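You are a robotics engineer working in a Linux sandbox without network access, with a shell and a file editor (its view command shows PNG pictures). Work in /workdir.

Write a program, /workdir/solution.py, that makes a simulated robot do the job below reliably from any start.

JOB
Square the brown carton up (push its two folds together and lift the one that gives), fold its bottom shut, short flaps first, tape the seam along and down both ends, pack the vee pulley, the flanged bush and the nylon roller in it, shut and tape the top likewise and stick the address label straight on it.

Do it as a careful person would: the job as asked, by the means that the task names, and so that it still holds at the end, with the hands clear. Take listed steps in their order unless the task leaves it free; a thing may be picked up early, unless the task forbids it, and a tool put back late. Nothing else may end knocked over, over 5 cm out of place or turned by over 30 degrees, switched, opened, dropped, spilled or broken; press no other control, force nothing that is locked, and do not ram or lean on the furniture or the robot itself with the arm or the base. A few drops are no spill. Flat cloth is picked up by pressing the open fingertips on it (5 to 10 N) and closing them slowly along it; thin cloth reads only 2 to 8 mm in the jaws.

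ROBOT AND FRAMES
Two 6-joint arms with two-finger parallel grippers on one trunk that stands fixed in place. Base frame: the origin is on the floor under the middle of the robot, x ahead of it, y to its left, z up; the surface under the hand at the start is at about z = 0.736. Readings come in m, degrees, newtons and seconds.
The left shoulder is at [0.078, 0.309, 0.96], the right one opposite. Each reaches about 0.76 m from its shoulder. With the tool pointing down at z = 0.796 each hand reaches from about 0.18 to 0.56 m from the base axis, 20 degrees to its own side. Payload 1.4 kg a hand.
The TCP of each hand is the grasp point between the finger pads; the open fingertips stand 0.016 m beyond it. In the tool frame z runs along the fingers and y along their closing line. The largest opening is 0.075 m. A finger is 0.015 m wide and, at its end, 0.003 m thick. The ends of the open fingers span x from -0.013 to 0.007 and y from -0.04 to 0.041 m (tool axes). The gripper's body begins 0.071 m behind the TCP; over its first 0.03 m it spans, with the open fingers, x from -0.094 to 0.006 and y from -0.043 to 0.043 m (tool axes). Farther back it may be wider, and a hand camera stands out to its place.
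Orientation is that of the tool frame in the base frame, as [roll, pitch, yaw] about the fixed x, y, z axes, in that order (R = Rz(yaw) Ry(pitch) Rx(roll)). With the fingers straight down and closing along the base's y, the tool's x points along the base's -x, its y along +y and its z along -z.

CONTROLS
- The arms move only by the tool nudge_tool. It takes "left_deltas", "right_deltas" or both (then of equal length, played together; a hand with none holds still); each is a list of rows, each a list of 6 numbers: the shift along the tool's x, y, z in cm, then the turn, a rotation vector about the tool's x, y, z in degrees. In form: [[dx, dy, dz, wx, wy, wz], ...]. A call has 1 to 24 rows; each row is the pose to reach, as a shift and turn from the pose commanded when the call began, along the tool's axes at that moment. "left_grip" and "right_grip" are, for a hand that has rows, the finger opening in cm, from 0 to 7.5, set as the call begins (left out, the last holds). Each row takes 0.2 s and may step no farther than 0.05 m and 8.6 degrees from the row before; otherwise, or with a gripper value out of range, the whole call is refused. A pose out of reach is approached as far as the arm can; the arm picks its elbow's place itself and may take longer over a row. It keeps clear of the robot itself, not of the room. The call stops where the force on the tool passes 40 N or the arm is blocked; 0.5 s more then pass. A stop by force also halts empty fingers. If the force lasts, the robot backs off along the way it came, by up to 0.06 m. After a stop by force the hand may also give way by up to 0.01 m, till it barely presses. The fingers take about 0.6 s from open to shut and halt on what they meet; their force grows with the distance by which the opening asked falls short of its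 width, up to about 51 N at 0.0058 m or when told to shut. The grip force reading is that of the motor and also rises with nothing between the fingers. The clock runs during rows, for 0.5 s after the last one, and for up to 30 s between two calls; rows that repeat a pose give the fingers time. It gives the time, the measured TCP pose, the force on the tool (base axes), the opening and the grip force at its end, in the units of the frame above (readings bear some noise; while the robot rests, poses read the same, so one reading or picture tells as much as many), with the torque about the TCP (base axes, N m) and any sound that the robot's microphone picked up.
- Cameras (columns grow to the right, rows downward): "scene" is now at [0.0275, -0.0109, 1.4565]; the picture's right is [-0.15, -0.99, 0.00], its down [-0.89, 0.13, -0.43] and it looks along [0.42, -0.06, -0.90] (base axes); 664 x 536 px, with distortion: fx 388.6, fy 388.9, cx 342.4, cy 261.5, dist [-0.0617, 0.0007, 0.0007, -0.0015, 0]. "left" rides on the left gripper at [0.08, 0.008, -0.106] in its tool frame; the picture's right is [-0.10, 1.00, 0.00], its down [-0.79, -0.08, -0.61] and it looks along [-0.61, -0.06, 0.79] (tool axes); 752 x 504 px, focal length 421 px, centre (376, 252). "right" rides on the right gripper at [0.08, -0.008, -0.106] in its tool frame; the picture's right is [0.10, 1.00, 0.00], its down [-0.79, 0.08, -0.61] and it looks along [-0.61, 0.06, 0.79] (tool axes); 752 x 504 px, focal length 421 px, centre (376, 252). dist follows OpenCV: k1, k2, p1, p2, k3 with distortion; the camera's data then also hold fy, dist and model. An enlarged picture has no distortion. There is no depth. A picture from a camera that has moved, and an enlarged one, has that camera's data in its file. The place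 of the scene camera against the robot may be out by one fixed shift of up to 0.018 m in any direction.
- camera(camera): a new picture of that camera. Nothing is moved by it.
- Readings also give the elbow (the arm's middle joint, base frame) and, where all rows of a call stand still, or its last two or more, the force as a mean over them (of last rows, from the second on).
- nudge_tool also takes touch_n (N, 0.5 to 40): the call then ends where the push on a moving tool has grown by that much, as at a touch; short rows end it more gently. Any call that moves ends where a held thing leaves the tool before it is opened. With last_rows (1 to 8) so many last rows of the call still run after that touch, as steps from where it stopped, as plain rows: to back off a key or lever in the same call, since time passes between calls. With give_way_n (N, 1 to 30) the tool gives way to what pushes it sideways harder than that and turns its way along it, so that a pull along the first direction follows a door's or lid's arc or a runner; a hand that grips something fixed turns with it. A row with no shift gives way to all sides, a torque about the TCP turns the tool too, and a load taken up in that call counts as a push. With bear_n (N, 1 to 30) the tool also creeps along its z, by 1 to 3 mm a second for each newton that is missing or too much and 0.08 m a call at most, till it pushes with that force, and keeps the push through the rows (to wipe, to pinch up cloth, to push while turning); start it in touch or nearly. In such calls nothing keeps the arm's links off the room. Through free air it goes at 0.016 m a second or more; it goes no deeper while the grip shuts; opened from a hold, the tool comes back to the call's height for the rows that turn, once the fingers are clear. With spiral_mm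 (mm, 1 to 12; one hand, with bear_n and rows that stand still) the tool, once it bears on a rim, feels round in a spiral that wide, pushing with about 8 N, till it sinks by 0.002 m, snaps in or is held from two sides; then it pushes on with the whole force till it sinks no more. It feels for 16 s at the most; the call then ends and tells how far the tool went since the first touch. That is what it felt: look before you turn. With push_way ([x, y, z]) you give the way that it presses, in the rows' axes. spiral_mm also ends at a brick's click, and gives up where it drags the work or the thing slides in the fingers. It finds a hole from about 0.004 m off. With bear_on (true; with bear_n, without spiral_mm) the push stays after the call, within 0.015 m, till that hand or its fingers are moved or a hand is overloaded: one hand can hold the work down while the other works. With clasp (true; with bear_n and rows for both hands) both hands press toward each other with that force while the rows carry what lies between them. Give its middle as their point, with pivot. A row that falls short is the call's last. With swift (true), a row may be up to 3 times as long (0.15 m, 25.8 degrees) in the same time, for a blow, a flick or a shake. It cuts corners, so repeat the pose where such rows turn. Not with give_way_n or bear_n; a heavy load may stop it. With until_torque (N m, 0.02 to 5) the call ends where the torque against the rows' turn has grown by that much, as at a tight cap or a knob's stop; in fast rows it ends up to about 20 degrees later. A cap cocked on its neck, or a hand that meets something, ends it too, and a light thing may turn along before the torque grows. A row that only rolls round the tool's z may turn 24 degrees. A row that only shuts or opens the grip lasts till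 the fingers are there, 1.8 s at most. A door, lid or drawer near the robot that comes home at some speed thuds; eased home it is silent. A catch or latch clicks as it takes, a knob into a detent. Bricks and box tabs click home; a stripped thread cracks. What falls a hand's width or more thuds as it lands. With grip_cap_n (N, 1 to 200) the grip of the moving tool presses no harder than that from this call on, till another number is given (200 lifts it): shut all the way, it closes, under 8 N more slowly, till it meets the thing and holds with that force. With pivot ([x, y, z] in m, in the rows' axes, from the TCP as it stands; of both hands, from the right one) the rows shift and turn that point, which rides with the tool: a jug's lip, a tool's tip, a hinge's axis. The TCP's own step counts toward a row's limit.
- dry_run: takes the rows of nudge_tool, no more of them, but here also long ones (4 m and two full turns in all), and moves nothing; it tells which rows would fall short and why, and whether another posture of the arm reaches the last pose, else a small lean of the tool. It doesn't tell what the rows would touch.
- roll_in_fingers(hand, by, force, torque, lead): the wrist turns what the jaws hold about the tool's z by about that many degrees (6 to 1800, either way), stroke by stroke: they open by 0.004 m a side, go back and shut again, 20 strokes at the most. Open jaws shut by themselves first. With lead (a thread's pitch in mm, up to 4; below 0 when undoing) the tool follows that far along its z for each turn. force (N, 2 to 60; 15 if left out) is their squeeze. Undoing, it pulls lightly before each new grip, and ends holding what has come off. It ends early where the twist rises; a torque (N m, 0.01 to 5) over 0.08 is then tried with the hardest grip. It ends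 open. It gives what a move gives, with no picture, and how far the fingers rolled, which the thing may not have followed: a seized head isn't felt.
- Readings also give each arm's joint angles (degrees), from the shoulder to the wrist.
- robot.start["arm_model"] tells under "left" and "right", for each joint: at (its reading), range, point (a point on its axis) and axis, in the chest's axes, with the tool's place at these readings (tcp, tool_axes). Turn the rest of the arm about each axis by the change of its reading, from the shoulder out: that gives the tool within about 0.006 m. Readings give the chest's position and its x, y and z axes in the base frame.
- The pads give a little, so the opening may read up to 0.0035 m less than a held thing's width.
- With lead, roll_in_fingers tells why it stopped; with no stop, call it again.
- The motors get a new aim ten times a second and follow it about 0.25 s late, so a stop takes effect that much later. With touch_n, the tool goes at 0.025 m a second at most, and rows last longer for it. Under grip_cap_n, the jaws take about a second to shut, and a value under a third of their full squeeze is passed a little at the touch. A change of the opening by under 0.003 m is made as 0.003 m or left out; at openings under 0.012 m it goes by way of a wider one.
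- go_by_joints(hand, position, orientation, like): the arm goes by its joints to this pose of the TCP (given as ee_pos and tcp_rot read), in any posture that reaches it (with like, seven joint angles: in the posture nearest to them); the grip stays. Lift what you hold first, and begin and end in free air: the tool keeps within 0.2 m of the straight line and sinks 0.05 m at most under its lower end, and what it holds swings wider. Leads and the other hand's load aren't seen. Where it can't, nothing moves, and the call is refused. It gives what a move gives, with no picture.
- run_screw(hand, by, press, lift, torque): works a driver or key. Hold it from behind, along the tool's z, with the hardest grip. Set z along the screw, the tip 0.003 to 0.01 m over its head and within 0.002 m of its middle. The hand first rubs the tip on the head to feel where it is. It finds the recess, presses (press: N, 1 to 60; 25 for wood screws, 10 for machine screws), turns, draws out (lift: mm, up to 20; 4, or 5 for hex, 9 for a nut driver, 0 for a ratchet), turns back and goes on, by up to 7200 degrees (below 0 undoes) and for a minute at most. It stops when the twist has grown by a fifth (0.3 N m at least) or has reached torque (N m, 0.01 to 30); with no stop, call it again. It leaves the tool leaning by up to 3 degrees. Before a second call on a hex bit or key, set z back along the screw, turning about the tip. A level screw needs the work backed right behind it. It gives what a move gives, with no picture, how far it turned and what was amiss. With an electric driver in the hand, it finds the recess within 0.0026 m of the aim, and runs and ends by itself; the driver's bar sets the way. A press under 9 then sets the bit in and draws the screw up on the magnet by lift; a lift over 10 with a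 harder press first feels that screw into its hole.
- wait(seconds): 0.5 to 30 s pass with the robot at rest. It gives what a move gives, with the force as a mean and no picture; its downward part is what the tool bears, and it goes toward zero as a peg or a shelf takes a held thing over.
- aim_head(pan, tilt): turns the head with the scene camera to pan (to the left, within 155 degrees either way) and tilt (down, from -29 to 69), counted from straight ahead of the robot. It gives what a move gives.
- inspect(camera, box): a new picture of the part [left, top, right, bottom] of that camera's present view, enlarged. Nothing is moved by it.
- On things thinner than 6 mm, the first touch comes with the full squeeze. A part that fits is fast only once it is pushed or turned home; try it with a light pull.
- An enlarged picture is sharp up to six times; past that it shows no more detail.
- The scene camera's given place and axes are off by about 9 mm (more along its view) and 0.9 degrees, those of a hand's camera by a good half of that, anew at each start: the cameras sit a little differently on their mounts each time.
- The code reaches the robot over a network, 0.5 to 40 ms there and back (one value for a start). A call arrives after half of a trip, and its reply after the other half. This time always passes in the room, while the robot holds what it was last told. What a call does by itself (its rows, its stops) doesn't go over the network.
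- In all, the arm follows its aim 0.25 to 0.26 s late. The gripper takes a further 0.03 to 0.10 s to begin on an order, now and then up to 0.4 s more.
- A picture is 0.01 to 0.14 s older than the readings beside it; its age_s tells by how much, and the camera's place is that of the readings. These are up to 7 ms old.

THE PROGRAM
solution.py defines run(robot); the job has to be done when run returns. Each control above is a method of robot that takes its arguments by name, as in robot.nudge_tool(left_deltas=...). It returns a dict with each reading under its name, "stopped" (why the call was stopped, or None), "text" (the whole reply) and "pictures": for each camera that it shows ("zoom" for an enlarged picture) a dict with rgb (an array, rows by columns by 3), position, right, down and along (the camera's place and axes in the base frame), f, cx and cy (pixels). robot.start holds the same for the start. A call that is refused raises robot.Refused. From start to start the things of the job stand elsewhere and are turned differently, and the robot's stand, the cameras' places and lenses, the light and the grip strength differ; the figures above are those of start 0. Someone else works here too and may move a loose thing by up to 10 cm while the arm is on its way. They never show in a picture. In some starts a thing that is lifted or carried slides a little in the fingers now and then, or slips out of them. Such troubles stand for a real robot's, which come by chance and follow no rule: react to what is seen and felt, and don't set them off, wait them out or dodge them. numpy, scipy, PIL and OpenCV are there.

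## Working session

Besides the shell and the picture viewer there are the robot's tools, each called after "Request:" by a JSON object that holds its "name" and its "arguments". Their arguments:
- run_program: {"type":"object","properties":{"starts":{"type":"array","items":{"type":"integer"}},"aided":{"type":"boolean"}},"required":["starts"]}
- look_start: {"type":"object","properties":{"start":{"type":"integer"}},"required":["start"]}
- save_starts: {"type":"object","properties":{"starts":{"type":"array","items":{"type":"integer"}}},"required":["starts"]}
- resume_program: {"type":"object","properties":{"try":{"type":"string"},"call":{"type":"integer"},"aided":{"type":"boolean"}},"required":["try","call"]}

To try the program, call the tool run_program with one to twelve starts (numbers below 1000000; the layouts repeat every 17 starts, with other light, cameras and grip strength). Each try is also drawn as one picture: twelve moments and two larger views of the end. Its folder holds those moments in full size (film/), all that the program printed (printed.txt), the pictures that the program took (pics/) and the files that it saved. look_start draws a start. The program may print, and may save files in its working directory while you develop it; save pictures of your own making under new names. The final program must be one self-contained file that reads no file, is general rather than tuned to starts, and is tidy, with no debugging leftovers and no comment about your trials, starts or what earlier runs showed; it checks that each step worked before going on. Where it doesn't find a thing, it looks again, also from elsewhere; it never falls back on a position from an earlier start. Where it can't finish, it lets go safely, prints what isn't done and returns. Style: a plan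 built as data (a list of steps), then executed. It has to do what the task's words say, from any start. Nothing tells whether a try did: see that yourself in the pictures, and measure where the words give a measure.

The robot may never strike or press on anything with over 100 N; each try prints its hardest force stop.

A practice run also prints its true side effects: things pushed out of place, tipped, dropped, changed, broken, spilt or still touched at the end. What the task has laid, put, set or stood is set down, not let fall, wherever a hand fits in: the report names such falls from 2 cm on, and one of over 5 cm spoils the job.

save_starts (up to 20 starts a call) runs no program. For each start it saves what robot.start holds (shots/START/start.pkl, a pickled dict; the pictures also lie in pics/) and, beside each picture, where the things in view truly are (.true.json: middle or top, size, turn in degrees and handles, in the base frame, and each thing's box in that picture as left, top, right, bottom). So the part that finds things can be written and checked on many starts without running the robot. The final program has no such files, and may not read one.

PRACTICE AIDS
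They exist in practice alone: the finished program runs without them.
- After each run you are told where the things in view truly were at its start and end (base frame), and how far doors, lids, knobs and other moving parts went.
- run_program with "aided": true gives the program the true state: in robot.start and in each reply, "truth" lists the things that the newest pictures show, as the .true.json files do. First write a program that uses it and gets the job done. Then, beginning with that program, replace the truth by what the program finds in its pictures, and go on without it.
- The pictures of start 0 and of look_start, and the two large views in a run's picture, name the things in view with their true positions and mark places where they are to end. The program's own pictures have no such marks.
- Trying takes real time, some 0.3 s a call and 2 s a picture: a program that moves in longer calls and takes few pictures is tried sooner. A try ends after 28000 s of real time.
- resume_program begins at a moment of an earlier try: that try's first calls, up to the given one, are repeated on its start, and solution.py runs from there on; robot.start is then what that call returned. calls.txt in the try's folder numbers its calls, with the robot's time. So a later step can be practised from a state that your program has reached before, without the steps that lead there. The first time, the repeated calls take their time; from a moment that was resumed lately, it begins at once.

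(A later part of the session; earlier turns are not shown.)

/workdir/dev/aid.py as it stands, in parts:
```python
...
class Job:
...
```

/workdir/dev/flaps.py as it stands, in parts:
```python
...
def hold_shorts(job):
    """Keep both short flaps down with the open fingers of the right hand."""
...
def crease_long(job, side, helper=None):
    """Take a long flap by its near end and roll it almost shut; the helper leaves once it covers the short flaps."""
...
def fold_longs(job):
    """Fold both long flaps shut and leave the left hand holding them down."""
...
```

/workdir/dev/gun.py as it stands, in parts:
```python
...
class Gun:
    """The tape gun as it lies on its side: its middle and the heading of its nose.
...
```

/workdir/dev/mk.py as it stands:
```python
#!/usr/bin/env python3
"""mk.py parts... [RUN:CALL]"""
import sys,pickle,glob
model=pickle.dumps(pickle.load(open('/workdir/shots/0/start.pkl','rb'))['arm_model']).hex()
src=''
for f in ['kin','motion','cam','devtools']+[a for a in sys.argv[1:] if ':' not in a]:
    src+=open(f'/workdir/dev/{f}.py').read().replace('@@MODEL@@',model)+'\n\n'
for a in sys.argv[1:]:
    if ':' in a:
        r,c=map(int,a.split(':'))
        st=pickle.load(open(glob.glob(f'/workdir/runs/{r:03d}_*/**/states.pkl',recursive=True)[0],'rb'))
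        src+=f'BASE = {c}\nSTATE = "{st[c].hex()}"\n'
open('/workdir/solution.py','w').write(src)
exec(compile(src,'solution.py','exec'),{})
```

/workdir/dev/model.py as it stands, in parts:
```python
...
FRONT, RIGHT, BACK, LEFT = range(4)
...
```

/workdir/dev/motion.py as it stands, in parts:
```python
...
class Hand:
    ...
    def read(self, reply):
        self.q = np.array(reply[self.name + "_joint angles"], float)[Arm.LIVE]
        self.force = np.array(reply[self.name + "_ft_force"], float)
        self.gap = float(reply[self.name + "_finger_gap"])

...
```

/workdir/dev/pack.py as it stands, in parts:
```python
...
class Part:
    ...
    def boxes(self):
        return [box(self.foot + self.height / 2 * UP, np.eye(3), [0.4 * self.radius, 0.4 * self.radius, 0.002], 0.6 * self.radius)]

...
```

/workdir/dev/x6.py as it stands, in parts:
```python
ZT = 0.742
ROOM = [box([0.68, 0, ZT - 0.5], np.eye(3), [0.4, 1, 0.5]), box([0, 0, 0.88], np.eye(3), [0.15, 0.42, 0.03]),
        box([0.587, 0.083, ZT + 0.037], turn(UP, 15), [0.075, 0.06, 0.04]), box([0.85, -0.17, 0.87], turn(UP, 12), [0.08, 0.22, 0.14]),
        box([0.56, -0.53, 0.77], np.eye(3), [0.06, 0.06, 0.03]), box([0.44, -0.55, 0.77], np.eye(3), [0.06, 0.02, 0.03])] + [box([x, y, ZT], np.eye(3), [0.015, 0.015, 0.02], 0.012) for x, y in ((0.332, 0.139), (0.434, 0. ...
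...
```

```bash
cd /workdir; cat dev/model.py dev/x6.py dev/aid.py dev/flaps.py
```

```text
# ---------------------------------------------------------------- the carton

FRONT, RIGHT, BACK, LEFT = range(4)


class Carton:
    """The carton's place and state.

    Its axes run along the seam (u), across it (w) and toward the end that is
    being worked on (n). `skew` is the angle between the front and the left
    wall. `flaps` holds the angles of the four flaps at that end and of the
    four at the other: 0 is open, 90 shut.
    """

    LONG, SHORT, TALL, FLAP, BOARD = 0.21, 0.15, 0.096, 0.075, 0.0035

    def __init__(self, centre, axes, skew=90.0, flaps=np.zeros(8)):
        self.centre, self.axes, self.skew, self.flaps = np.array(centre, float), axes, skew, np.array(flaps, float)
        self.u, self.w, self.n = axes.T
        self.rim = self.centre + self.TALL / 2 * self.n

    def but(self, **changes):
        return Carton(**{"centre": self.centre, "axes": self.axes, "skew": self.skew, "flaps": self.flaps, **changes})

    def wall(self, side):
        """A wall's middle, its inward normal and half its length."""
        across = self.u * cos(self.skew) + self.w * sin(self.skew)
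        sign = 1 if side in (FRONT, LEFT) else -1
        if side in (FRONT, BACK):
            return self.centre - sign * self.SHORT / 2 * across, sign * self.w, self.LONG / 2
        return self.centre - sign * self.LONG / 2 * self.u, sign * cross(across, self.n), self.SHORT / 2

    def flap(self, index, angle=None):
        """The middle of a flap's crease and the flap's axes: to its free edge, to its inside, along the crease."""
        middle, inward, _ = self.wall(index % 4)
        out = self.n if index < 4 else -self.n
        angle = self.flaps[index] if angle is None else angle
        hinge = middle + out * (self.TALL / 2 - 0.004 * (index % 2))
        return hinge, frame(cross(out, inward), out * cos(angle) + inward * sin(angle))

    def panels(self, skip=()):
        """Walls and flaps as boxes."""
        out = []
        for side in range(4):
            middle, inward, half = self.wall(side)
            out.append(box(middle, frame(cross(self.n, inward), self.n), [self.TALL / 2, self.BOARD / 2, half]))
        for index in range(8):
            if index not in skip:
                hinge, axes = self.flap(index)
                out.append(box(hinge + self.FLAP / 2 * axes[:, 0], axes, [self.FLAP / 2, self.BOARD / 2, self.wall(index % 4)[2]]))
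        return out

    def corners(self):
        signs = np.array([[x, y, z] for x in (-1, 1) for y in (-1, 1) for z in (-1, 1)])
        return np.vstack([middle + (signs * half) @ axes.T for middle, axes, half, _ in self.panels()])
ZT = 0.742
ROOM = [box([0.68, 0, ZT - 0.5], np.eye(3), [0.4, 1, 0.5]), box([0, 0, 0.88], np.eye(3), [0.15, 0.42, 0.03]),
        box([0.587, 0.083, ZT + 0.037], turn(UP, 15), [0.075, 0.06, 0.04]), box([0.85, -0.17, 0.87], turn(UP, 12), [0.08, 0.22, 0.14]),
        box([0.56, -0.53, 0.77], np.eye(3), [0.06, 0.06, 0.03]), box([0.44, -0.55, 0.77], np.eye(3), [0.06, 0.02, 0.03])] + [box([x, y, ZT], np.eye(3), [0.015, 0.015, 0.02], 0.012) for x, y in ((0.332, 0.139), (0.434, 0.184), (0.451, 0.069))]
def true_panels(rig):
    """Boxes of the carton's panels from the truth."""
    T = rig.robot.fresh; out = []
    for n, t in T.items():
        if "carton" in n and "pivot" in t:
            a = unit(t["axis"]); d = np.array(t["centre"]) - t["pivot"]; d -= a * (d @ a)
            long = "front" in n or "back" in n
            out.append(box(t["centre"], frame(a, d), [np.linalg.norm(d), 0.002, 0.048 if "wall" in n else (0.105 if long else 0.075)]))
    return out
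def true_upright(rig):
    """Centre of the upper rim, u (to the right along the seam), w (to the back wall), skew."""
    T = rig.robot.fresh
    c = T["brown carton"]; u = heading(c["yaw"]); w = cross(UP, u)
    th = [t["now"] if "back" not in n else 180 - t["now"] for n, t in T.items() if "wall" in n]
    th = th[0] if th else 90
    return np.array(c["centre"]) + 0.075 * (u * cos(th) + w * sin(th)) + 0.048 * UP, u, w, th
def true_carton(rig, end):
    """Carton from the truth; n points to that end ('bottom' or 'top'), u to the right."""
    T = {n[13:]: t for n, t in rig.robot.fresh.items() if n.startswith("brown carton")}
    old = {n[13:]: t for n, t in rig.robot.truth.items() if n.startswith("brown carton")}
    th = [t["now"] if "back" not in n else 180 - t["now"] for n, t in list(T.items()) + list(old.items()) if "wall" in n][0]
    model, names, P = Carton(np.zeros(3), np.eye(3), th), ["front", "right", "back", "left"], []
    for n, t in T.items():
        w = (n or "front wall").split()
        if w[-1] == "wall": P.append((model.wall(names.index(w[0]))[0], t["centre"]))
        if w[-1] == "flap": P.append((model.flap(names.index(w[0]) + 4 * (w[1] == "top"))[0], t["pivot"]))
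    A, B = (np.array(x) for x in zip(*P))
    axes = Rot.align_vectors(B - B.mean(0), A - A.mean(0))[0].as_matrix(); centre = B.mean(0) - axes @ A.mean(0)
    if np.abs(A @ axes.T + centre - B).max() > 0.008: print("truth misfit", np.abs(A @ axes.T + centre - B).max())
    sides = ["front", "right", "back", "left"]; ends = ["bottom", "top"]
    if end == "top":
        axes = axes * [1, -1, -1]; th = 180 - th; sides = ["back", "right", "front", "left"]; ends = ends[::-1]
    if (axes[:, 0] @ [0.5, -1, 0] if abs(axes[2, 0]) < 0.3 else axes[:, 1] @ [0.3, 1, 0]) < 0:
        axes = axes * [-1, -1, 1]; sides = sides[2:] + sides[:2]
    return Carton(centre, axes, th, [old.get(f"{s} {e} flap", {"now": 0})["now"] for e in ends for s in sides])

class Job:
    def __init__(self, robot, end="bottom"):
        self.robot, self.rig, self.end = robot, make_rig(robot), end
        self.room, self.table = ROOM, ZT
        self.place, self.seam = np.array([0.43, -0.11, ZT]), -48
        self.sv = None
    def see_carton(self):
        self.carton = true_carton(self.rig, self.end); return self.carton
    def st(self, tag, pic=True, size=0.5):
        c = self.see_carton(); L, R = self.rig.left, self.rig.right
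        lag = lambda h: (1000 * c.axes.T @ (h.arm.fk(h.aim)[0] - h.arm.fk(h.q)[0])).round().astype(int)
        print(self.robot.n, tag, c.centre.round(3), f"az={azimuth(c.u):.0f} tilt={np.degrees(np.arccos(np.clip(c.n[2], -1, 1))):.0f} th={c.skew:.0f}", c.flaps.round().astype(int), f"gaps {L.gap*1000:.0f} {R.gap*1000:.0f} lag", lag(L), lag(R))
        if pic:
            self.sv = self.sv or shot(self.rig, "scene")
            zoom(self.rig, "scene", self.sv, c.centre + 0.03 * UP, size)
    def see_gun(self):
        return self.gun
    def tp(self, tag, pic=True):
        self.st(tag, pic, 0.4); c = self.carton; R = self.rig.right
        print("     roller", (1000 * c.axes.T @ (R.place(Gun.in_hand(Gun.ROLLER)) - c.rim)).round(), "F", (c.axes.T @ R.force).round(1), [{k: v for k, v in t.items() if k != "box"} for n, t in self.robot.fresh.items() if "tape" in n and "gun" not in n])
# ---------------------------------------------------------------- flaps

OPEN = 0.075


def pinch_goal(carton, side, along, lean, angle=None, back=0.0, camera=1, force=(0, 0, 0), radius=0.06):
    """The fingers round a flap's free edge, leaning along its crease by that many degrees."""
    hinge, axes = carton.flap(side, angle)
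    tool = axes @ frame([-cos(lean), 0, sin(lean)], [0, 0, -camera])
    return Goal(hinge + axes @ [radius, 0, along] - back * tool[:, 2], oriented(tool, 1.0), local=TCP, force=force)


def short_side(hand):
    """A hand's short flap, where along its crease the hand works, and how it leans."""
    return (LEFT, 0.035, -5) if hand.side > 0 else (RIGHT, 0.018, -22)


def short_pinch(carton, hand, **options):
    return pinch_goal(carton, *short_side(hand), camera=-1, **options)


def pinch_shorts(job, hands):
    """Take hold of the short flaps, each with the hand on its side."""
    rig, carton = job.rig, job.see_carton()
    ways = {h: rig.plan(h, [short_pinch(carton, h, back=back) for back in (0.06, 0.0)], job.room, gap=OPEN) for h in hands}
    rig.travel({h: way[0] for h, way in ways.items()}, job.room + carton.panels(), grips={h: OPEN for h in hands})
    rig.follow({h: way[1:] for h, way in ways.items()}, step=0.015)
    rig.follow({h: way[1:] for h, way in ways.items()}, grips={h: 0 for h in hands}, grip_cap_n=200)


def set_square(job):
    """Bend the standing carton past square so that it stays square, and put it at the work place."""
    rig = job.rig
    hands = rig.left, rig.right
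    pinch_shorts(job, hands)
    job.st("pinched", False)
    carton = job.see_carton()
    centre = job.place + (carton.TALL / 2 + carton.FLAP) * UP

    def carry(*stages):
        cartons = [carton.but(centre=at, axes=turn(UP, seam), skew=skew, flaps=np.zeros(8)) for at, seam, skew in stages]
        rig.follow({h: rig.plan(h, [short_pinch(c, h) for c in cartons], job.room, seed=h.q) for h in hands}, step=0.015, swing=5)

    carry((carton.centre + 0.015 * UP, azimuth(carton.u), carton.skew + 10), (centre + 0.015 * UP, job.seam - 15, 100), (centre + 0.015 * UP, job.seam - 35, 140))
    job.st("over")
    rig.note(job.robot.wait(seconds=20))
    carry((centre + 0.015 * UP, job.seam - 15, 110), (centre - 0.004 * UP, job.seam, 90))
    job.st("square", False)


def push_goal(carton, hand, angle, inward=1, push=0.0, off=0.0, up=0.0):
    """One finger of the open hand against the short flap on its side, to push it in (1) or out (-1)."""
    side, along, lean = short_side(hand)
    hinge, upright = carton.flap(side, 0)
    axes = carton.flap(side, angle)[1]
    tool = upright @ frame([-cos(lean), 0, sin(lean)], EZ)
    finger = [-0.003, 0.04 * inward * np.sign(tool[:, 1] @ upright[:, 1]), 0.015]
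    below_edge = carton.flap(side, inward * max(inward * angle, 20))[1][:, 0] * np.interp(angle, [90, 135], [0.018, 0.03])
    point = hinge + axes @ [carton.FLAP, -0.002 * inward, along] - below_edge + upright @ [up, -off * inward, 0]
    return Goal(point, oriented(tool, 0.6), local=finger, force=push * (inward * axes[:, 1] - 0.25 * UP))


def push_short(job, hand, end, force):
    """Push a short flap round to that angle, while the other hand holds the opposite one."""
    rig, anchor, carton = job.rig, job.rig.other(hand), job.see_carton()
    start = carton.flaps[short_side(hand)[0]]
    inward = np.sign(end - start)
    goals = [push_goal(carton, hand, start, inward, off=0.022, up=up) for up in (0.055, 0)] + [push_goal(carton, hand, start, inward)]
    for angle in np.arange(end, start, -20 * inward)[::-1]:
        goals.append(push_goal(carton, hand, angle, inward, force * np.interp(abs(angle - start), [0, 20], [0.5, 1])))
    way = rig.plan(hand, goals, job.room, gap=OPEN)
    print(way[[0, -1]].round())
    rig.travel({hand: way[0]}, job.room + carton.panels(), grips={hand: OPEN})
    held = anchor.aim
    brace = [anchor.pushing(held, -0.7 * goal.force * [1, 1, 0] - UP) for goal in goals]
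    rig.follow({hand: way[1:6], anchor: brace[1:6]}, step=0.012); job.st("half")
    rig.follow({hand: way[6:], anchor: brace[6:-1] + [held]}, step=0.012); job.st("round", False)
    return carton


def let_go(job, hands, gap=OPEN, rise=0.06):
    rig = job.rig
    rig.play({h: [h.aim] for h in hands}, {h: gap for h in hands})
    rig.follow({h: rig.shifted(h, 0.02 * UP, rise * UP) for h in hands}, step=0.02)


def spread_flap(job):
    """Bend the near short flap outward, which makes room for the hand."""
    rig = job.rig
    pinch_shorts(job, [rig.right])
    push_short(job, rig.left, -100, 4)
    rig.note(job.robot.wait(seconds=8))
    let_go(job, [rig.left, rig.right], rise=0.09)


def tuck_short(job, hand):
    """Push a short flap in and clamp it to its wall, bent well past shut."""
    rig = job.rig
    if hand.opening < OPEN:
        let_go(job, [hand])
    carton = push_short(job, hand, 130, 5)
    side, along, _ = short_side(hand)
    hinge, upright = carton.flap(side, 0)
    clamp = Goal(hinge + upright @ [-0.034, 0.014, along], push_goal(carton, hand, 0).along, force=-4.5 * UP)
    rig.follow({hand: rig.plan(hand, [clamp], job.room, seed=hand.q)}, step=0.004, grips={hand: 0.024}, grip_cap_n=20, rest=4)
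    job.st("clamped")


def fold_shorts(job):
    rig = job.rig
    if rig.right.opening > 0:
        pinch_shorts(job, [rig.right])
    tuck_short(job, rig.left)
    tuck_short(job, rig.right)
    rig.note(job.robot.wait(seconds=12))
    let_go(job, [rig.left, rig.right], 0.055, 0.13)
    job.st("shorts")


def hold_shorts(job):
    """Keep both short flaps down with the open fingers of the right hand."""
    rig, right, carton = job.rig, job.rig.right, job.see_carton()
    tool = carton.axes @ frame([0, -sin(8), -cos(8)], -EY)
    goals = [Goal(carton.rim + carton.axes @ [0, -0.042, height], oriented(tool, 0.6), force=-press * UP) for height, press in ((0.11, 0), (0.03, 0), (-0.014, 2))]
    way = rig.plan(right, goals, job.room, gap=OPEN); print(way.round())
    rig.travel({right: way[0]}, job.room + carton.panels(), grips={right: OPEN})
    rig.follow({right: way[1:]}, step=0.015); job.st("holding")


def crease_long(job, side, helper=None):
    """Take a long flap by its near end and roll it almost shut; the helper leaves once it covers the short flaps."""
    rig, left, carton = job.rig, job.rig.left, job.see_carton()
    sign = 1 if side == BACK else -1

    def at(angle, press=0.0, back=0.0):
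        return pinch_goal(carton, side, -0.089 * sign, 75 * sign, angle, back, sign, -press * UP, 0.044)

    start = carton.flaps[side]
    way = rig.plan(left, [at(start, back=0.06), at(start), at(start, 4), at(15, 5), at(32, 6), at(50, 7), at(65, 8), at(80, 8), at(65, 3), at(45), at(45, back=0.06)], job.room, gap=0.02)
    print(way[[0, 1, 4, 7, -1]].round())
    rig.travel({left: way[0]}, job.room + carton.panels(), grips={left: 0.05})
    rig.follow({left: way[1:2]}, step=0.015)
    rig.grip(left, 0, grip_cap_n=200); job.st("pinched", False)
    rig.follow({left: way[2:5]}, step=0.012, swing=5); job.st("32", bool(helper))
    if helper:
        rig.follow({helper: rig.shifted(helper, 0.03 * UP + 0.005 * carton.w, 0.08 * UP + 0.03 * carton.w, 0.14 * UP + 0.03 * carton.w + 0.06 * carton.u)}, step=0.02)
    rig.follow({left: way[5:8]}, step=0.012, swing=5); job.st("80")
    rig.note(job.robot.wait(seconds=10))
    rig.follow({left: way[8:10]}, step=0.012, swing=5)
    rig.grip(left, 0.03)
    rig.follow({left: way[10:]}, step=0.015); job.st("free", False)


def fold_longs(job):
    """Fold both long flaps shut and leave the left hand holding them down."""
    rig, left, right = job.rig, job.rig.left, job.rig.right
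    crease_long(job, FRONT)
    crease_long(job, BACK)
    job.st("roof")
    carton = job.see_carton()
    tool = carton.axes @ frame([sin(22), 0, -cos(22)], -EX)

    def at(height, press=0.0):
        return Goal(carton.rim - 0.04 * carton.u + height * UP, oriented(tool, 0.6), force=-press * UP)

    way = rig.plan(left, [at(0.09), at(0.04), at(0.02, 10), at(0.008, 16), at(0.004, 19)], job.room, gap=OPEN)
    rig.travel({left: way[0]}, job.room + carton.panels(), grips={left: OPEN})
    rig.follow({left: way[1:2]}, step=0.015); job.st("touch", False)
    rig.follow({left: way[2:3]}, step=0.012); job.st("down", False)
    rig.follow({left: way[3:4]}, step=0.01, grips={left: 0.05}); job.st("down", False)
    rig.follow({left: way[4:]}, step=0.01, grips={left: 0.035}); job.st("down")
    rig.note(job.robot.wait(seconds=10)); job.st("later", False)
```

```bash
cd /workdir; for f in gun turnover pack e25 e26 e27 e28 e30 e31 e10 e11 e14 e23 e24 e29; do echo "#### $f"; cat dev/$f.py; done; cat dev/off.py dev/fake.py dev/tile.py
```

```text
#### gun
# ---------------------------------------------------------------- the tape gun


class Gun:
    """The tape gun as it lies on its side: its middle and the heading of its nose.

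    The constants are in its own axes: x to the nose, z up from the table.
    """

    GRIP = np.array([-0.05, -0.018, 0.023])
    ROLL = np.array([0.033, 0.010, 0.029])
    ROLLER = np.array([0.141, -0.050, 0.029])
    MASS = np.array([0.021, -0.005, 0.027])
    WEIGHT, ROLLER_RADIUS = 4.3, 0.012
    BALLS = [(point, 0.032) for point in ROLL + [0.026 * heading(a) for a in range(0, 360, 60)]] + [((x, -0.018, 0.029), 0.019) for x in (-0.08, -0.11, -0.14)]

    def __init__(self, centre, yaw):
        self.centre, self.yaw, self.axes = np.array(centre, float), yaw, turn(UP, yaw)

    def at(self, point):
        return self.centre + self.axes @ point

    def boxes(self):
        return [ball(self.at(point), radius) for point, radius in self.BALLS + [(self.ROLLER, 0.03)]]

    @classmethod
    def in_hand(cls, point, camera=1):
        """A point of the held gun in the tool's axes; the hand's camera is on the nose's side (1) or the other (-1)."""
        return (point - cls.GRIP) * [camera, -camera, -1]

    def grip_goal(self, camera, height=0.0, force=(0, 0, 0)):
        return Goal(self.at(self.GRIP) + height * UP, oriented(frame(-UP, camera * self.axes[:, 0]), 1.0), local=TCP, force=force)


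def take_gun(job, camera):
    rig, hand, gun = job.rig, job.rig.right, job.see_gun()
    way = rig.plan(hand, [gun.grip_goal(camera, height) for height in (0.09, 0.045, 0.0)], job.room[1:4], gap=OPEN)
    print(way.round())
    rig.travel({hand: way[0]}, job.room + job.carton.panels(), grips={hand: OPEN})
    rig.follow({hand: way[1:]}, step=0.02)
    rig.grip(hand, 0, grip_cap_n=200)
    hand.load = [(*Gun.in_hand(point, camera), radius) for point, radius in Gun.BALLS]
    hand.burden = Gun.WEIGHT * UP, Gun.in_hand(Gun.MASS, camera)
    return gun


def lay_gun(job, gun, camera):
    rig, hand = job.rig, job.rig.right
    rig.follow({hand: rig.plan(hand, [gun.grip_goal(camera, 0.02)], job.room[1:4], seed=hand.q)}, step=0.02, swing=6)
    hand.load, hand.burden = [], (0 * UP, TCP)
    way = rig.plan(hand, [gun.grip_goal(camera, height) for height in (0.0, 0.09)], job.room[1:4], seed=hand.q)
    rig.follow({hand: way[:1]}, step=0.01)
    rig.grip(hand, OPEN)
    rig.follow({hand: way[1:]}, step=0.02)
    job.gun = gun


def ready_gun(job):
    """Turn the gun on the table so that the wrist can take it the way it is needed."""
    rig, hand = job.rig, job.rig.right
    gun = take_gun(job, -1)
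    grip = gun.at(Gun.GRIP * [1, 1, 0])
    yaw = azimuth(hand.arm.point[0] - grip) - 105
    rig.follow({hand: rig.shifted(hand, 0.02 * UP)}, step=0.015)
    lay_gun(job, Gun(grip - turn(UP, yaw) @ (Gun.GRIP * [1, 1, 0]), yaw), -1)


def roller_goal(carton, along, height, facing, pitch, force=0.0, off=0.0):
    """The roller on the carton's outline.

    It touches the point that lies so far along the seam and above the rim,
    where the surface faces that many degrees from up toward the far end. The
    gun leans by `pitch` toward the near end.
    """
    normal = carton.axes @ [sin(facing), 0, cos(facing)]
    tool = carton.axes @ frame(EY, [sin(pitch), 0, -cos(pitch)])
    point = carton.rim + carton.axes @ [along, 0, height] + (Gun.ROLLER_RADIUS + Carton.BOARD / 2 + off) * normal
    return Goal(point, [(EZ, tool[:, 2], 1.5), (EX, tool[:, 0], 0.5)], local=Gun.in_hand(Gun.ROLLER), force=-force * normal)
#### turnover
def tip_over(job, place, seam):
    """Clasp the carton by its long walls and roll it a quarter turn away from the robot."""
    rig, carton = job.rig, job.see_carton()
    hands = rig.left, rig.right
    level = frame(UP, cross(carton.w, UP))
    swing = wrap(seam - azimuth(level[:, 0]))

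    spot = -0.012 * EZ - 0.025 * level[:, 0] @ carton.axes

    def rolled(share, clear):
        axes = turn(UP, share * swing) @ turn(carton.w, 90 * share) @ carton.axes
        moved = carton.but(centre=carton.centre + share * (place - carton.centre), axes=axes)
        return moved.but(centre=moved.centre + (job.table + clear - moved.corners()[:, 2].min()) * UP)

    def at(hand, share, clear, squeeze, out=0.0):
        moved = rolled(share, clear)
        ahead = turn(UP, share * swing) @ level @ [cos(15 + 80 * share), 0, -sin(15 + 80 * share)]
        inward = -hand.side * moved.w
        tool = frame(ahead * cos(38) + inward * sin(38), cross(moved.w, ahead))
        return Goal(moved.centre + moved.axes @ spot - (carton.SHORT / 2 + 0.003 + out) * inward, oriented(tool, 0.3), force=squeeze * inward)

    stages = [(0, 0, 0, 0.035), (0, 0, 0), (0, 0, 7), (0, 0.025, 7)] + [(share, 0.025, 7) for share in (0.25, 0.5, 0.75, 1)]
    stages += [(1, -0.004, 7), (1, 0, 0), (1, 0.005, 0, 0.035)]
    ways = {h: rig.plan(h, [at(h, *stage) for stage in stages], job.room, gap=0) for h in hands}
    rig.travel({h: way[0] for h, way in ways.items()}, job.room + carton.panels(), grips={h: 0 for h in hands})
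    rig.follow({h: way[1:3] for h, way in ways.items()}, step=0.01); job.st("clasped", False)
    rig.follow({h: way[3:6] for h, way in ways.items()}, step=0.015, swing=4); job.st("half")
    rig.follow({h: way[6:9] for h, way in ways.items()}, step=0.015, swing=4); job.st("down", False)
    rig.follow({h: way[9:] for h, way in ways.items()}, step=0.01); job.st("free")
#### pack
# ---------------------------------------------------------------- the parts


class Part:
    """One of the things to pack: its shape as a stack of (radius, top) and the height at which it is gripped."""

    PADS = np.array([-0.003, 0, 0.006])

    def __init__(self, name, stack, hold):
        self.name, self.stack, self.hold, self.foot = name, stack, hold, None
        self.radius, self.height = max(r for r, _ in stack), stack[-1][1]
        self.width = 2 * next(r for r, top in stack if top > hold)

    def boxes(self):
        return [box(self.foot + self.height / 2 * UP, np.eye(3), [0.4 * self.radius, 0.4 * self.radius, 0.002], 0.6 * self.radius)]

    def goal(self, foot, facing, lean, weight=0.5, **options):
        """The hand round the part, facing that azimuth and leaning back by that many degrees."""
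        tool = turn(UP, facing) @ frame([sin(lean), 0, -cos(lean)], -EX)
        return Goal(foot + self.hold * UP, oriented(tool, weight), [(EY, UP, 2.0)], local=self.PADS, **options)


def pack(job, part, along, lean):
    rig, hand, carton = job.rig, job.rig.left, job.see_carton()
    room = job.room + [b for other in job.parts if other is not part for b in other.boxes()]
    facing = azimuth(part.foot - hand.arm.point[0])
    way = rig.plan(hand, [part.goal(part.foot + h * UP, facing, lean) for h in (0.07, 0)], room + carton.panels(), gap=OPEN); print(way.round())
    rig.travel({hand: way[0]}, room + part.boxes() + carton.panels(), grips={hand: OPEN})
    shot(rig, "left")
    rig.follow({hand: way[1:]}, step=0.015)
    rig.grip(hand, 0, grip_cap_n=40); print("gap", hand.gap)
    hand.load = [(*Part.PADS, part.radius)]
    rig.follow({hand: way[:1]}, step=0.02)
    floor = carton.centre - (carton.TALL / 2 - 0.006) * UP
    stages = [(along - 0.025, 0.2), (along - 0.02, 0.14), (along - 0.008, 0.08), (along, 0.04), (along, 0)]
    way = rig.plan(hand, [part.goal(floor + a * carton.u + h * UP, azimuth(carton.u), lean) for a, h in stages], job.room, gap=part.width); print(way.round())
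    rig.travel({hand: way[0]}, room + carton.panels())
    shot(rig, "left")
    rig.follow({hand: way[1:]}, step=0.015); job.st("in", size=0.4); print(job.robot.fresh.get(part.name), hand.gap)
    rig.grip(hand, min(OPEN, hand.gap + 0.012)); hand.load = []
    rig.follow({hand: way[-2::-1]}, step=0.02); job.st("out", False)
    t = job.robot.fresh.get(part.name); print(t and ((np.array(t["centre"]) - floor) @ carton.axes, t["tilt"]))
    part.foot = floor + along * carton.u
#### e25
def main(robot):
    job = Job(robot); rig = job.rig; L, R = rig.left, rig.right
    c = job.see_carton(); job.gun = Gun([0.6, -0.523, ZT], 4)
    ready_gun(job); take_gun(job, 1)
    job.room = ROOM[:4] + ROOM[6:]
    rig.follow({R: rig.shifted(R, 0.05 * UP, 0.15 * UP)}, step=0.02)
    goals = [roller_goal(c, 0.105, -0.045, 90, -15, off=0.04), roller_goal(c, 0.105, -0.045, 90, -15), roller_goal(c, 0.105, 0, 45, -10), roller_goal(c, 0.02, 0, 0, 0), roller_goal(c, -0.105, 0, 0, 40), roller_goal(c, -0.105, -0.05, -90, 65)]
    Q = rig.plan(R, goals, job.room); print(Q.round())
    rig.travel({R: Q[0]}, job.room + c.panels())
    job.st("ready", size=0.7)
    print(R.place(Gun.in_hand(Gun.ROLLER)) - goals[0].point, robot.truth.get("red tape gun"))
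#### e26
def main(robot):
    job = Job(robot); rig = job.rig; L, R = rig.left, rig.right
    c = job.see_carton(); job.room = ROOM[:4] + ROOM[6:]
    def go(tag, *stages, pic=True, T=2.5):
        goals = [roller_goal(c, *s) for s in stages]
        for g, s in zip(goals, stages): g.force += T * c.axes @ [-cos(s[2]), 0, sin(s[2])]
        rig.follow({R: rig.plan(R, goals, job.room, seed=R.q)}, step=0.008, swing=3); job.tp(tag, pic)
        g = robot.fresh.get("tape gun")
        p, T_ = R.arm.fk(R.q)
        if g: print("     gun true-FK", (1000 * c.axes.T @ (np.array(g["centre"]) - R.place(Gun.in_hand(np.array([0, 0, 0.029]))))).round(), {k: v for k, v in g.items() if k not in ("box", "centre", "name")})
    go("up", (0.105, 0.008, 90, -15, 4), (0.105, 0.022, 90, -15, 1.5), pic=False)
    go("over", (0.100, 0.008, 0, -15, 0), T=1)
    go("down", (0.095, 0, 0, -15, 6), T=1, pic=False)
    go("top", (0.07, 0, 0, -10, 7))
    go("top", (0.045, 0, 0, -10, 7))
    print([n for n in robot.fresh])
#### e27
def main(robot):
    job = Job(robot); rig = job.rig; L, R = rig.left, rig.right
    c = job.see_carton(); job.room = ROOM[:4] + ROOM[6:]
    def goals_of(stages, T):
        goals = [roller_goal(c, *s) for s in stages]
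        for g, s in zip(goals, stages): g.force += T * c.axes @ [-cos(s[2]), 0, sin(s[2])]; g.point = g.point + 0.012 * UP - 0.006 * c.w
        return goals
    def go(tag, *stages, pic=True, T=1.5):
        rig.follow({R: rig.plan(R, goals_of(stages, T), job.room, seed=R.q)}, step=0.008, swing=3); job.tp(tag, pic)
    future = [(0.04, 0, 0, -10), (0.0, 0, 0, 5), (-0.05, 0, 0, 25), (-0.1, 0, 0, 45), (-0.12, 0, -90, 48), (-0.105, -0.05, -90, 52)]
    Q = rig.plan(R, goals_of(future, 0), job.room, seed=R.q)
    swept = [b for q in Q for b in R.balls(q, 0.03)]
    tool = c.axes @ frame([0, -sin(45), -cos(45)], -EX)
    def at(h, press=0): return Goal(c.rim + c.axes @ [-0.06, 0.06, h], oriented(tool, 0.3), force=-press * UP, avoid=swept)
    way = rig.plan(L, [at(0.03), at(0.004), at(0.002, 13)], job.room, gap=0.0); print(way.round())
    rig.follow({L: rig.shifted(L, 0.005 * UP, 0.03 * UP)}, step=0.015)
    rig.follow({L: way[:1]}, grips={L: 0.0})
    rig.follow({L: way[1:]}, step=0.012); job.tp("L on", False)
    go("top", (0.0, 0, 0, 5, 7), (-0.05, 0, 0, 25, 6), (-0.095, 0, 0, 40, 5), pic=False)
    go("over", (-0.125, 0.0, 0, 45, 2), pic=False)
    go("over", (-0.12, -0.015, -90, 48, 0))
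    go("wall", (-0.105, -0.015, -90, 50, 4), pic=False)
    go("wall", (-0.105, -0.05, -90, 52, 4))
    for p in (40, 30, 20):
        go("cut", (-0.105, -0.05, -90, p, 4), T=0, pic=p < 30)
    go("away", (-0.105, -0.05, -90, 18, 0, 0.02), T=0)
#### e28
def main(robot):
    job = Job(robot); rig = job.rig; L, R = rig.left, rig.right
    c = job.see_carton(); job.room = ROOM[:4] + ROOM[6:]
    rig.follow({R: rig.shifted(R, -0.015 * c.u + 0.04 * UP, 0.11 * UP - 0.03 * c.w)}, step=0.02)
    gun = Gun([0.6, -0.523, ZT], 4); grip = gun.at(Gun.GRIP * [1, 1, 0])
    yaw = azimuth(R.arm.point[0] - grip) - 105
    gun = Gun(grip - turn(UP, yaw) @ (Gun.GRIP * [1, 1, 0]), yaw)
    rig.travel({R: rig.plan(R, [gun.grip_goal(1, 0.1)], job.room)[0]}, job.room + c.panels())
    lay_gun(job, gun, 1)
    job.room = job.room + gun.boxes()
    rig.follow({L: rig.shifted(L, 0.005 * UP, 0.05 * UP + 0.03 * c.w)}, step=0.015); job.st("free", size=0.35)
    tip_over(job, np.array([0.44, -0.07, ZT]), -15)
    tip_over(job, np.array([0.43, -0.09, ZT]), -30)
#### e30
def main(robot):
    job = Job(robot, "top"); rig = job.rig; L, R = rig.left, rig.right
    job.room = ROOM[:4] + Gun([0.585, -0.49, ZT], 45).boxes()
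    job.parts = [Part("vee pulley", [(0.027, 0.018), (0.013, 0.028)], 0.014), Part("flanged bush", [(0.023, 0.005), (0.016, 0.03)], 0.021), Part("nylon roller", [(0.022, 0.032)], 0.021)]
    for p, xy in zip(job.parts, ((0.332, 0.139), (0.434, 0.184), (0.452, 0.07))): p.foot = np.r_[xy, ZT]
    rig.follow({L: rig.shifted(L, -0.06 * L.arm.fk(L.q)[1][:, 2])})
    spread_flap(job)
    rig.travel({R: np.array([-20, -10, 100, 60, 90, 0])}, job.room + job.carton.panels())
    for part, along, lean in zip(job.parts, (0.068, 0.012, -0.044), (45, 12, 0)):
        pack(job, part, along, lean)
    shot(rig, "left")
#### e31
def main(robot):
    job = Job(robot, "top"); rig = job.rig; L, R = rig.left, rig.right
    job.room = ROOM[:4] + Gun([0.585, -0.49, ZT], 45).boxes()
    job.parts = [Part("nylon roller", [(0.022, 0.032)], 0.021)]
    job.parts[0].foot = np.r_[0.478, 0.139, ZT]
    pack(job, job.parts[0], -0.044, 8)
    fold_shorts(job)
#### e10
def main(robot):
    rig = make_rig(robot); L, R = rig.left, rig.right
    T = robot.truth["brown carton"]
    c = np.array(T["centre"]); c[2] = ZT
    u = heading(T["yaw"]); w = cross(UP, u)
    rig.note(robot.aim_head(pan=-20, tilt=55))
    def lean(d, deg, wt=0.3): return oriented(frame(d * sin(deg) - UP * cos(deg), -w), wt)
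    def st(tag): show(rig, tag); print("     ", carton_state(rig))
    A = c - 0.105 * u; C = c + 0.255 * u
    stages = [(20, 0.0), (40, 0.025), (65, 0.07), (90, 0.125), (110, 0.135)]
    def corner(a, s): return A + (s + 0.21) * u + 0.15 * (u * cos(a) + UP * sin(a))
    QL = rig.plan(L, [Goal(A - 0.02 * u + 0.04 * UP, lean(u, 30)), Goal(A - 0.02 * u + 0.002 * UP, lean(u, 30))]
                  + [Goal(A + (s - 0.003) * u + 0.002 * UP, lean(u, max(30, a - 55))) for a, s in stages]
                  + [Goal(A + 0.06 * u + 0.045 * UP, lean(u, 58)), Goal(A - 0.04 * u + 0.12 * UP, lean(u, 50))], ROOM, gap=0)
    QR = rig.plan(R, [Goal(C + 0.02 * u + 0.04 * UP, lean(-u, 0)), Goal(C + 0.02 * u + 0.002 * UP, lean(-u, 0)), Goal(C + 0.006 * u + 0.002 * UP, lean(-u, 0)), Goal(C + 0.004 * u + 0.03 * UP, lean(-u, 0))]
                  + [Goal(corner(a, s) + 0.006 * u - 0.008 * UP, lean(-u, -max(0, a - 90) / 2)) for a, s in stages + [(130, 0.135), (150, 0.135)]], ROOM, gap=0)
    rig.travel({L: QL[0], R: QR[0]}, ROOM, grips={L: 0, R: 0})
    sv = shot(rig, "scene")
    rig.follow({L: [L.pushing(QL[1], -2 * UP), L.pushing(QL[2], 4 * u - 2 * UP)], R: [R.pushing(QR[1], -2 * UP), R.pushing(QR[2], -4 * u - UP), R.pushing(QR[3], -4 * u + UP)]}, step=0.012); st("lift")
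    for F in (22, 26, 30):
        rig.follow({L: [L.pushing(QL[2], F * u + (0.08 * F - 3) * UP)], R: [R.pushing(QR[3], -F * u + (0.5 - 0.1 * F) * UP)]}, step=0.015, rest=2); st(F)
        if robot.fresh["brown carton left wall"]["now"] > 5: break
    for i, (a, s) in enumerate(stages):
        F = 7 if a < 30 else 3 if a < 50 else 1.5
        d = unit(corner(a, s) - A - s * u)
        rig.follow({L: [L.pushing(QL[2 + i], F * u - 1 * UP)], R: [R.pushing(QR[4 + i], -F * d)]}, step=0.015); st(a)
    zoom(rig, "scene", sv, c + 0.08 * u + 0.05 * UP, 0.55)
    rig.follow({L: QL[-2:]}, step=0.02); st("left away")
    for i in (-2, -1):
        rig.follow({R: [R.pushing(QR[i], -1.5 * UP)]}, step=0.012); st("over")
    zoom(rig, "scene", sv, c + 0.08 * u + 0.05 * UP, 0.55)
    rig.follow({R: QR[-2:-6:-1]}, step=0.012); st("back")
    zoom(rig, "scene", sv, c + 0.08 * u + 0.05 * UP, 0.55)
    rig.note(robot.wait(seconds=5)); st("wait")
#### e11
def main(robot):
    rig = make_rig(robot); L, R = rig.left, rig.right
    sv = shot(rig, "scene")
    T = robot.fresh["brown carton"]
    c = np.array(T["centre"]); c[2] = ZT
    u = heading(T["yaw"]); w = cross(UP, u)
    def lean(d, deg, wt=0.3): return oriented(frame(d * sin(deg) - UP * cos(deg), -w), wt)
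    def st(tag): show(rig, tag, "r"); print("     ", carton_state(rig))
    A = c - 0.105 * u
    now = [11, 0, 26]
    def go(a1, s1, F1, tag=""):
        n = int(max(abs(a1 - now[0]) / 12, abs(s1 - now[1]) / 0.04)) + 1
        S = np.linspace(now, [a1, s1, F1], n + 1)[1:]; now[:] = S[-1]
        QL = rig.plan(L, [Goal(A + (s - 0.003 - 0.03 * (a > 118)) * u + (0.008 if s > 0 else 0.002) * UP, lean(u, 55 if s > 0.05 else 35)) for a, s, F in S], ROOM, gap=0, seed=L.q)
        QR = rig.plan(R, [Goal(A + (s + 0.216) * u + 0.15 * (u * cos(a) + UP * sin(a)) - 0.006 * UP, lean(-u, -max(0, a - 90) / 2)) for a, s, F in S], ROOM, gap=0, seed=R.q)
        ways = {R: [R.pushing(q, -F * (u * cos(a) + UP * sin(a))) for q, (a, s, F) in zip(QR, S)]}
        if tag != "free": ways[L] = [L.pushing(q, max(0, F * cos(a)) * u) for q, (a, s, F) in zip(QL, S)]
        rig.follow(ways, step=0.012); st(f"{a1} {tag}")
    go(25, 0, 14); go(45, 0, 7); go(65, 0, 3); go(90, 0, 1); go(90, 0.13, 1); go(110, 0.13, 2)
    rig.follow({L: rig.plan(L, [Goal(A + 0.06 * u + 0.045 * UP, lean(u, 58)), Goal(A - 0.04 * u + 0.12 * UP, lean(u, 50))], ROOM, seed=L.q)}); st("left away")
    go(130, 0.13, 1, "free"); go(150, 0.13, 0, "free")
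    zoom(rig, "scene", sv, c + 0.08 * u + 0.05 * UP, 0.55)
    go(120, 0.13, 0, "free"); go(90, 0.13, 0, "free"); go(70, 0.15, 0, "free"); go(50, 0.15, 0, "free")
    zoom(rig, "scene", sv, c + 0.08 * u + 0.05 * UP, 0.55)
    rig.note(robot.wait(seconds=5)); st("wait")
#### e14
def main(robot):
    rig = make_rig(robot); L, R = rig.left, rig.right
    sv = shot(rig, "scene")
    T = robot.fresh
    u = heading(T["brown carton"]["yaw"]); w = cross(UP, u)
    panels = true_panels(rig)
    hinge = np.array(T["brown carton back bottom flap"]["pivot"]) - 0.04 * u
    def tool(a, s): return frame(w * cos(a) - UP * sin(a), s * u)
    best = None
    for s in (1, -1):
        end = np.array([0.44, -0.19, ZT + 0.171]) + 0.06 * w
        G = lambda h, a, b, back=0: Goal(h - (0.068 + back) * tool(b, s)[:, 2], oriented(tool(a, s), 0.4), local=np.zeros(3))
        goals = [Goal(hinge - 0.068 * w - 0.05 * tool(35, s)[:, 2], oriented(tool(35, s), 0.4), local=np.zeros(3)), G(hinge, 35, 0), G(hinge, 35, 25), G(hinge + 0.05 * UP, 60, 60), G(end + 0.04 * UP - 0.04 * w, 85, 85), G(end + 0.03 * UP, 95, 95), G(end, 90, 90)]
        Q = rig.plan(R, goals, ROOM, gap=0.03)
        print(s, Q.round(0).tolist(), [round(apart(R.arm.fk(q), (0, np.column_stack([x[1] for x in g.along])))[1]) for q, g in zip(Q, goals)])
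        if s == 1: best = Q
    Q = best
    QL = rig.plan(L, [Goal(L.place() - 0.05 * u + 0.05 * UP, oriented(L.arm.fk(L.q)[1], 0.3)), Goal(np.array([0.36, 0.12, 0.98]), oriented(frame(u - UP, -w), 0.3))], ROOM, seed=L.q)
    rig.follow({L: QL})
    rig.travel({R: Q[0]}, ROOM + panels, grips={R: 0.06})
    def st(tag): show(rig, tag, "r"); print("     ", R.gap, carton_state(rig)); zoom(rig, "scene", sv, [0.42, -0.2, 0.87], 0.6)
    rig.follow({R: Q[1:2]}, step=0.015); st("in")
    rig.follow({R: Q[2:3]}, step=0.008, grips={R: 0}, rest=1); st("pinch")
    rig.follow({R: Q[3:6]}, step=0.015, swing=5); st("turned")
    rig.follow({R: Q[6:]}, step=0.01); st("down")
#### e23
def main(robot):
    job = Job(robot); rig = job.rig; L, R = rig.left, rig.right
    rig.settle(L); job.st("start", False)
    rig.follow({R: rig.shifted(R, 0.04 * UP)})
    set_square(job); fold_shorts(job)
#### e24
def main(robot):
    job = Job(robot); rig = job.rig; L, R = rig.left, rig.right
    fold_longs(job)
#### e29
def main(robot):
    job = Job(robot, "top"); rig = job.rig; L, R = rig.left, rig.right
    job.room = ROOM[:4] + ROOM[6:] + Gun([0.585, -0.49, ZT], 45).boxes()
    pinch_shorts(job, (L, R)); job.st("pinched", False)
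    c = job.see_carton()
    way = rig.plan(L, [short_pinch(c, L, angle=a, force=-2 * UP) for a in (0, -20, -40, -65)], job.room, seed=L.q); print(way.round())
    rig.follow({L: way[:3], R: [R.pushing(R.aim, -4 * UP)]}, step=0.012, swing=5); job.st("40", False)
    rig.follow({L: way[3:]}, step=0.012, swing=5); job.st("65")
    rig.note(robot.wait(seconds=5))
    rig.follow({L: way[2:3]}, step=0.012, swing=5); job.st("40", False)
    rig.grip(L, 0.04); job.st("free")
import sys,json,glob,pickle,os
for f in ['kin','motion','cam']: exec(open(f'/workdir/dev/{f}.py').read())
from PIL import Image
np.set_printoptions(precision=4,suppress=True,linewidth=170)
def load(path):
    d=json.load(open(path.replace('.png','.json'))); d['rgb']=np.array(Image.open(path).convert('RGB')); return View(d)
def rundir(n): return sorted(glob.glob(f'/workdir/runs/{int(n):03d}_*'))[0]
def ortho(v,c,z,half,res,grid=0.01):
    n=int(2*half/res); a=(np.arange(n)-n/2)*res
    X,Y=np.meshgrid(c[0]-a,c[1]-a,indexing='ij')
    uv=v.pixel(np.dstack([X,Y,np.full_like(X,z)])).astype(np.float32)
    im=cv2.remap(v.rgb,uv[...,0],uv[...,1],cv2.INTER_CUBIC)
    if grid:
        for k in range(-60,61):
            i=int(round(n/2-k*grid/res))
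            if 0<=i<n:
                w=0.6 if k%5==0 else 0.2
                im[i]=im[i]*(1-w)+w*np.array([0,255,255]); im[:,i]=im[:,i]*(1-w)+w*np.array([0,255,255])
    return im
def save(im,name='a'): Image.fromarray(im).save(f'/workdir/my/{name}.png')
_d=pickle.load(open('/workdir/shots/0/start.pkl','rb'))
AL=Arm(_d['arm_model']['left'],np.array(_d['chest position'])); AR=Arm(_d['arm_model']['right'],np.array(_d['chest position']))
def truth(s):
    T={}
    for c in ['scene','left','right']:
        for t in json.load(open(f'/workdir/shots/{s}/pics/000_{c}.true.json'))['things']: T.setdefault(t['name'],t)
    return T
exec(open('/workdir/dev/off.py').read())
import time
class FakeRobot:
    class Refused(Exception): pass
    def __init__(self, run=None, call=None):
        self.start = dict(_d)
        if run:
            self.start.update([r for k, n, kw, r in pickle.load(open(rundir(run) + '/log.pkl', 'rb')) if k == call][0])
            self.fresh = self.truth = {t['name']: t for t in self.start.get('truth', [])}
def parts(*names):
    for f in names: exec(open(f'/workdir/dev/{f}.py').read(), globals())
def clearance(hand, Q, boxes, gap):
    sh = hand.arm.shape(gap, hand.load); O = Obstacles(boxes)
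    F = np.vstack([np.linspace(a, b, 6) for a, b in zip(Q, Q[1:])])
    return np.array([(O.distance(hand.arm.cover(hand.arm.chain(q), sh))[0] - sh[2]).min() for q in F]).reshape(-1, 6).min(1)
#!/usr/bin/env python3
"""tile.py RUN [cols] [scale] [call numbers or a-b ...] -> my/a.png"""
import sys,glob,os,re
from PIL import Image,ImageDraw
run=sorted(glob.glob(f'/workdir/runs/{int(sys.argv[1]):03d}_*'))[0] if sys.argv[1]!='last' else sorted(glob.glob('/workdir/runs/*'),key=lambda s:int(os.path.basename(s).split('_')[0]))[-1]
cols=int(sys.argv[2]);sc=float(sys.argv[3])
fs=sorted(glob.glob(run+'/**/p[0-9]*.png',recursive=True))
num=lambda f:int(os.path.basename(f)[1:5])
sel=[]
for a in sys.argv[4:]:
    if '-' in a: x,y=map(int,a.split('-')); sel+=[f for f in fs if x<=num(f)<=y]
    else: sel+=[f for f in fs if num(f)==int(a)]
if len(sys.argv)<=4: sel=[f for f in fs if num(f)>0]
ims=[Image.open(f) for f in sel]
w=int(max(i.size[0] for i in ims)*sc);h=int(max(i.size[1] for i in ims)*sc)
W=Image.new('RGB',(w*min(cols,len(ims)),h*((len(ims)+cols-1)//cols)))
for j,(f,im) in enumerate(zip(sel,ims)):
    im=im.resize((int(im.size[0]*sc),int(im.size[1]*sc)),Image.LANCZOS)
    d=ImageDraw.Draw(im);d.rectangle([0,0,62,12],fill='black');d.text((1,0),os.path.basename(f)[:-4],fill='yellow')
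    W.paste(im,((j%cols)*w,(j//cols)*h))
W.save('/workdir/my/a.png');print(run,len(sel),W.size)
```

```bash
cd /workdir; python3 - <<'E'
import re
s=open('dev/flaps.py').read()
s=s.replace("""    crease_long(job, FRONT)
    crease_long(job, BACK)""","""    hold_shorts(job)
    crease_long(job, FRONT, right)
    crease_long(job, BACK)""").replace("-0.089 * sign, 75 * sign","-0.089 * sign, 68 * sign")
open('dev/flaps.py','w').write(s)
E
cat > dev/e32.py <<'E'
def main(robot):
    job = Job(robot, "top"); rig = job.rig; L, R = rig.left, rig.right
    job.room = ROOM[:4] + Gun([0.585, -0.49, ZT], 45).boxes()
    fold_longs(job)
E
python3 dev/mk.py model x6 aid flaps gun pack e32 45:256
```

```text
(no output)
```

Request:
{"name": "resume_program", "arguments": {"try": "045_start6", "call": 256, "aided": true}}

```text
start 6: the program crashed; ended at 578 s after 0 calls; force stops 0; side effects: none; picture: runs/046_start6/film.png
truly, at the start (base frame, m): brown carton middle [0.444, -0.187, 0.744], turned -96.0 degrees; vee pulley middle [0.332, 0.139, 0.756], turned -128.0 degrees; brown carton inside top [0.403, -0.182, 0.82], turned -96.0 degrees; flanged bush middle [0.434, 0.184, 0.757], turned 146.0 degrees; nylon roller middle [0.451, 0.069, 0.758], turned -34.0 degrees; address label middle [0.555, 0.074, 0.817], turned -75.0 degrees; top nut middle [0.378, 0.557, 0.749], turned 94.0 degrees; brown carton left bottom flap middle [0.366, -0.148, 0.75], turned to 0.0 degrees (shut 90.0, open 0.0); brown carton front bottom flap middle [0.359, -0.178, 0.744], turned to 0.0 degrees (shut 90.0, open 0.0); die spring middle [0.485, 0.524, 0.767], turned -86.0 degrees; brown carton left wall middle [0.448, -0.157, 0.75], turned to 2.0 degrees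 (shut 90.0, open 0.0); brown carton back bottom flap middle [0.343, -0.327, 0.753], turned to 0.0 degrees (shut 90.0, open 0.0); brown carton back wall middle [0.429, -0.336, 0.753], turned to 178.0 degrees (shut 90.0, open 0.0); strip guide middle [0.343, 0.71, 0.747], turned -80.0 degrees; backing plate middle [0.468, 0.643, 0.752], turned -89.0 degrees; brown carton left top flap middle [0.53, -0.165, 0.75], turned to 0.0 degrees (shut 90.0, open 0.0)
truly, at the end (base frame, m): brown carton middle [0.386, -0.154, 0.792], turned 152.0 degrees; vee pulley middle [0.475, -0.126, 0.763], turned -127.0 degrees; flanged bush middle [0.429, -0.102, 0.763], turned 133.0 degrees; address label middle [0.555, 0.075, 0.817], turned -75.0 degrees; brown carton left top flap middle [0.479, -0.118, 0.838], turned to 87.0 degrees (shut 90.0, open 0.0); brown carton right top flap middle [0.359, -0.051, 0.841], turned to 81.8 degrees (shut 90.0, open 0.0); brown carton front top flap middle [0.386, -0.153, 0.878], turned to 0.6 degrees (shut 90.0, open 0.0); brown carton back top flap middle [0.452, -0.015, 0.878], turned to 0.2 degrees (shut 90.0, open 0.0); brown carton left wall middle [0.514, -0.134, 0.792], turned to 87.4 degrees (shut 90.0, open 0.0); brown carton right wall middle [0.325, -0.034, 0.792], turned to 87.4 degrees (shut 90.0, open 0.0); brown carton back wall middle [0.452, -0.015, 0.792], turned to 92.6 degrees (shut 90.0, open 0.0); brown carton left bottom flap middle [0.479, -0.118, 0.747], turned to 89.7 degrees (shut 90.0, open 0.0); brown carton right bottom flap middle [0.359, -0.051, 0.747], turned to 89.7 degrees (shut 90.0, open 0.0); brown carton front bottom flap middle [0.404, -0.12, 0.744], turned to 90.0 degrees (shut 90.0, open 0.0); brown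 carton back bottom flap middle [0.434, -0.049, 0.744], turned to 90.0 degrees (shut 90.0, open 0.0); label feeder middle [0.587, 0.083, 0.779], turned -75.0 degrees
truly, parts that move: brown carton left bottom flap turns from 90 (shut) to 0 (open) degrees: 0 at the start, 0 to 94.2 on the way, 89.7 at the end; brown carton front bottom flap turns from 90 (shut) to 0 (open) degrees: 0 at the start, 0 to 90.4 on the way, 90 at the end; brown carton left wall turns from 90 (shut) to 0 (open) degrees: 2 at the start, 2 to 87.4 on the way, 87.4 at the end; brown carton back bottom flap turns from 90 (shut) to 0 (open) degrees: 0 at the start, 0 to 90.6 on the way, 90 at the end; brown carton back wall turns from 90 (shut) to 0 (open) degrees: 178 at the start, 92.6 to 178 on the way, 92.6 at the end; brown carton left top flap turns from 90 (shut) to 0 (open) degrees: 0 at the start, -4.4 to 139.8 on the way, 87 at the end; brown carton right top flap turns from 90 (shut) to 0 (open) degrees: -63.2 at the start, -63.9 to 135.2 on the way, 81.8 at the end; brown carton front top flap turns from 90 (shut) to 0 (open) degrees: 0.6 at the start, 0.3 to 0.6 on the way, 0.6 at the end
[[ 33.  34.  65.  81.  94. -30.]
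 [ 33.  43.  69.  75.  94. -29.]
 [ 33.  46.  75.  66.  94. -29.]]
Traceback (most recent call last):
  File "solution.py", line 652, in run
    main(spy)
    ~~~~^^^^^
  File "solution.py", line 1081, in main
    fold_longs(job)
    ~~~~~~~~~~^^^^^
  File "solution.py", line 934, in fold_longs
    hold_shorts(job)
    ~~~~~~~~~~~^^^^^
  File "solution.py", line 903, in hold_shorts
    rig.travel({right: way[0]}, job.room + carton.panels(), grips={right: OPEN})
    ~~~~~~~~~~^^^^^^^^^^^^^^^^^^^^^^^^^^^^^^^^^^^^^^^^^^^^^^^^^^^^^^^^^^^^^^^^^^
  File "solution.py", line 526, in travel
    raise Failed("no free way for the arm")
<run_path>.Failed: no free way for the arm
```

```bash
cd /workdir; python3 dev/tile.py last 3 0.6
```

```text
Traceback (most recent call last):
  File "/workdir/dev/tile.py", line 15, in <module>
    w=int(max(i.size[0] for i in ims)*sc);h=int(max(i.size[1] for i in ims)*sc)
          ~~~^^^^^^^^^^^^^^^^^^^^^^^^
ValueError: max() iterable argument is empty
```

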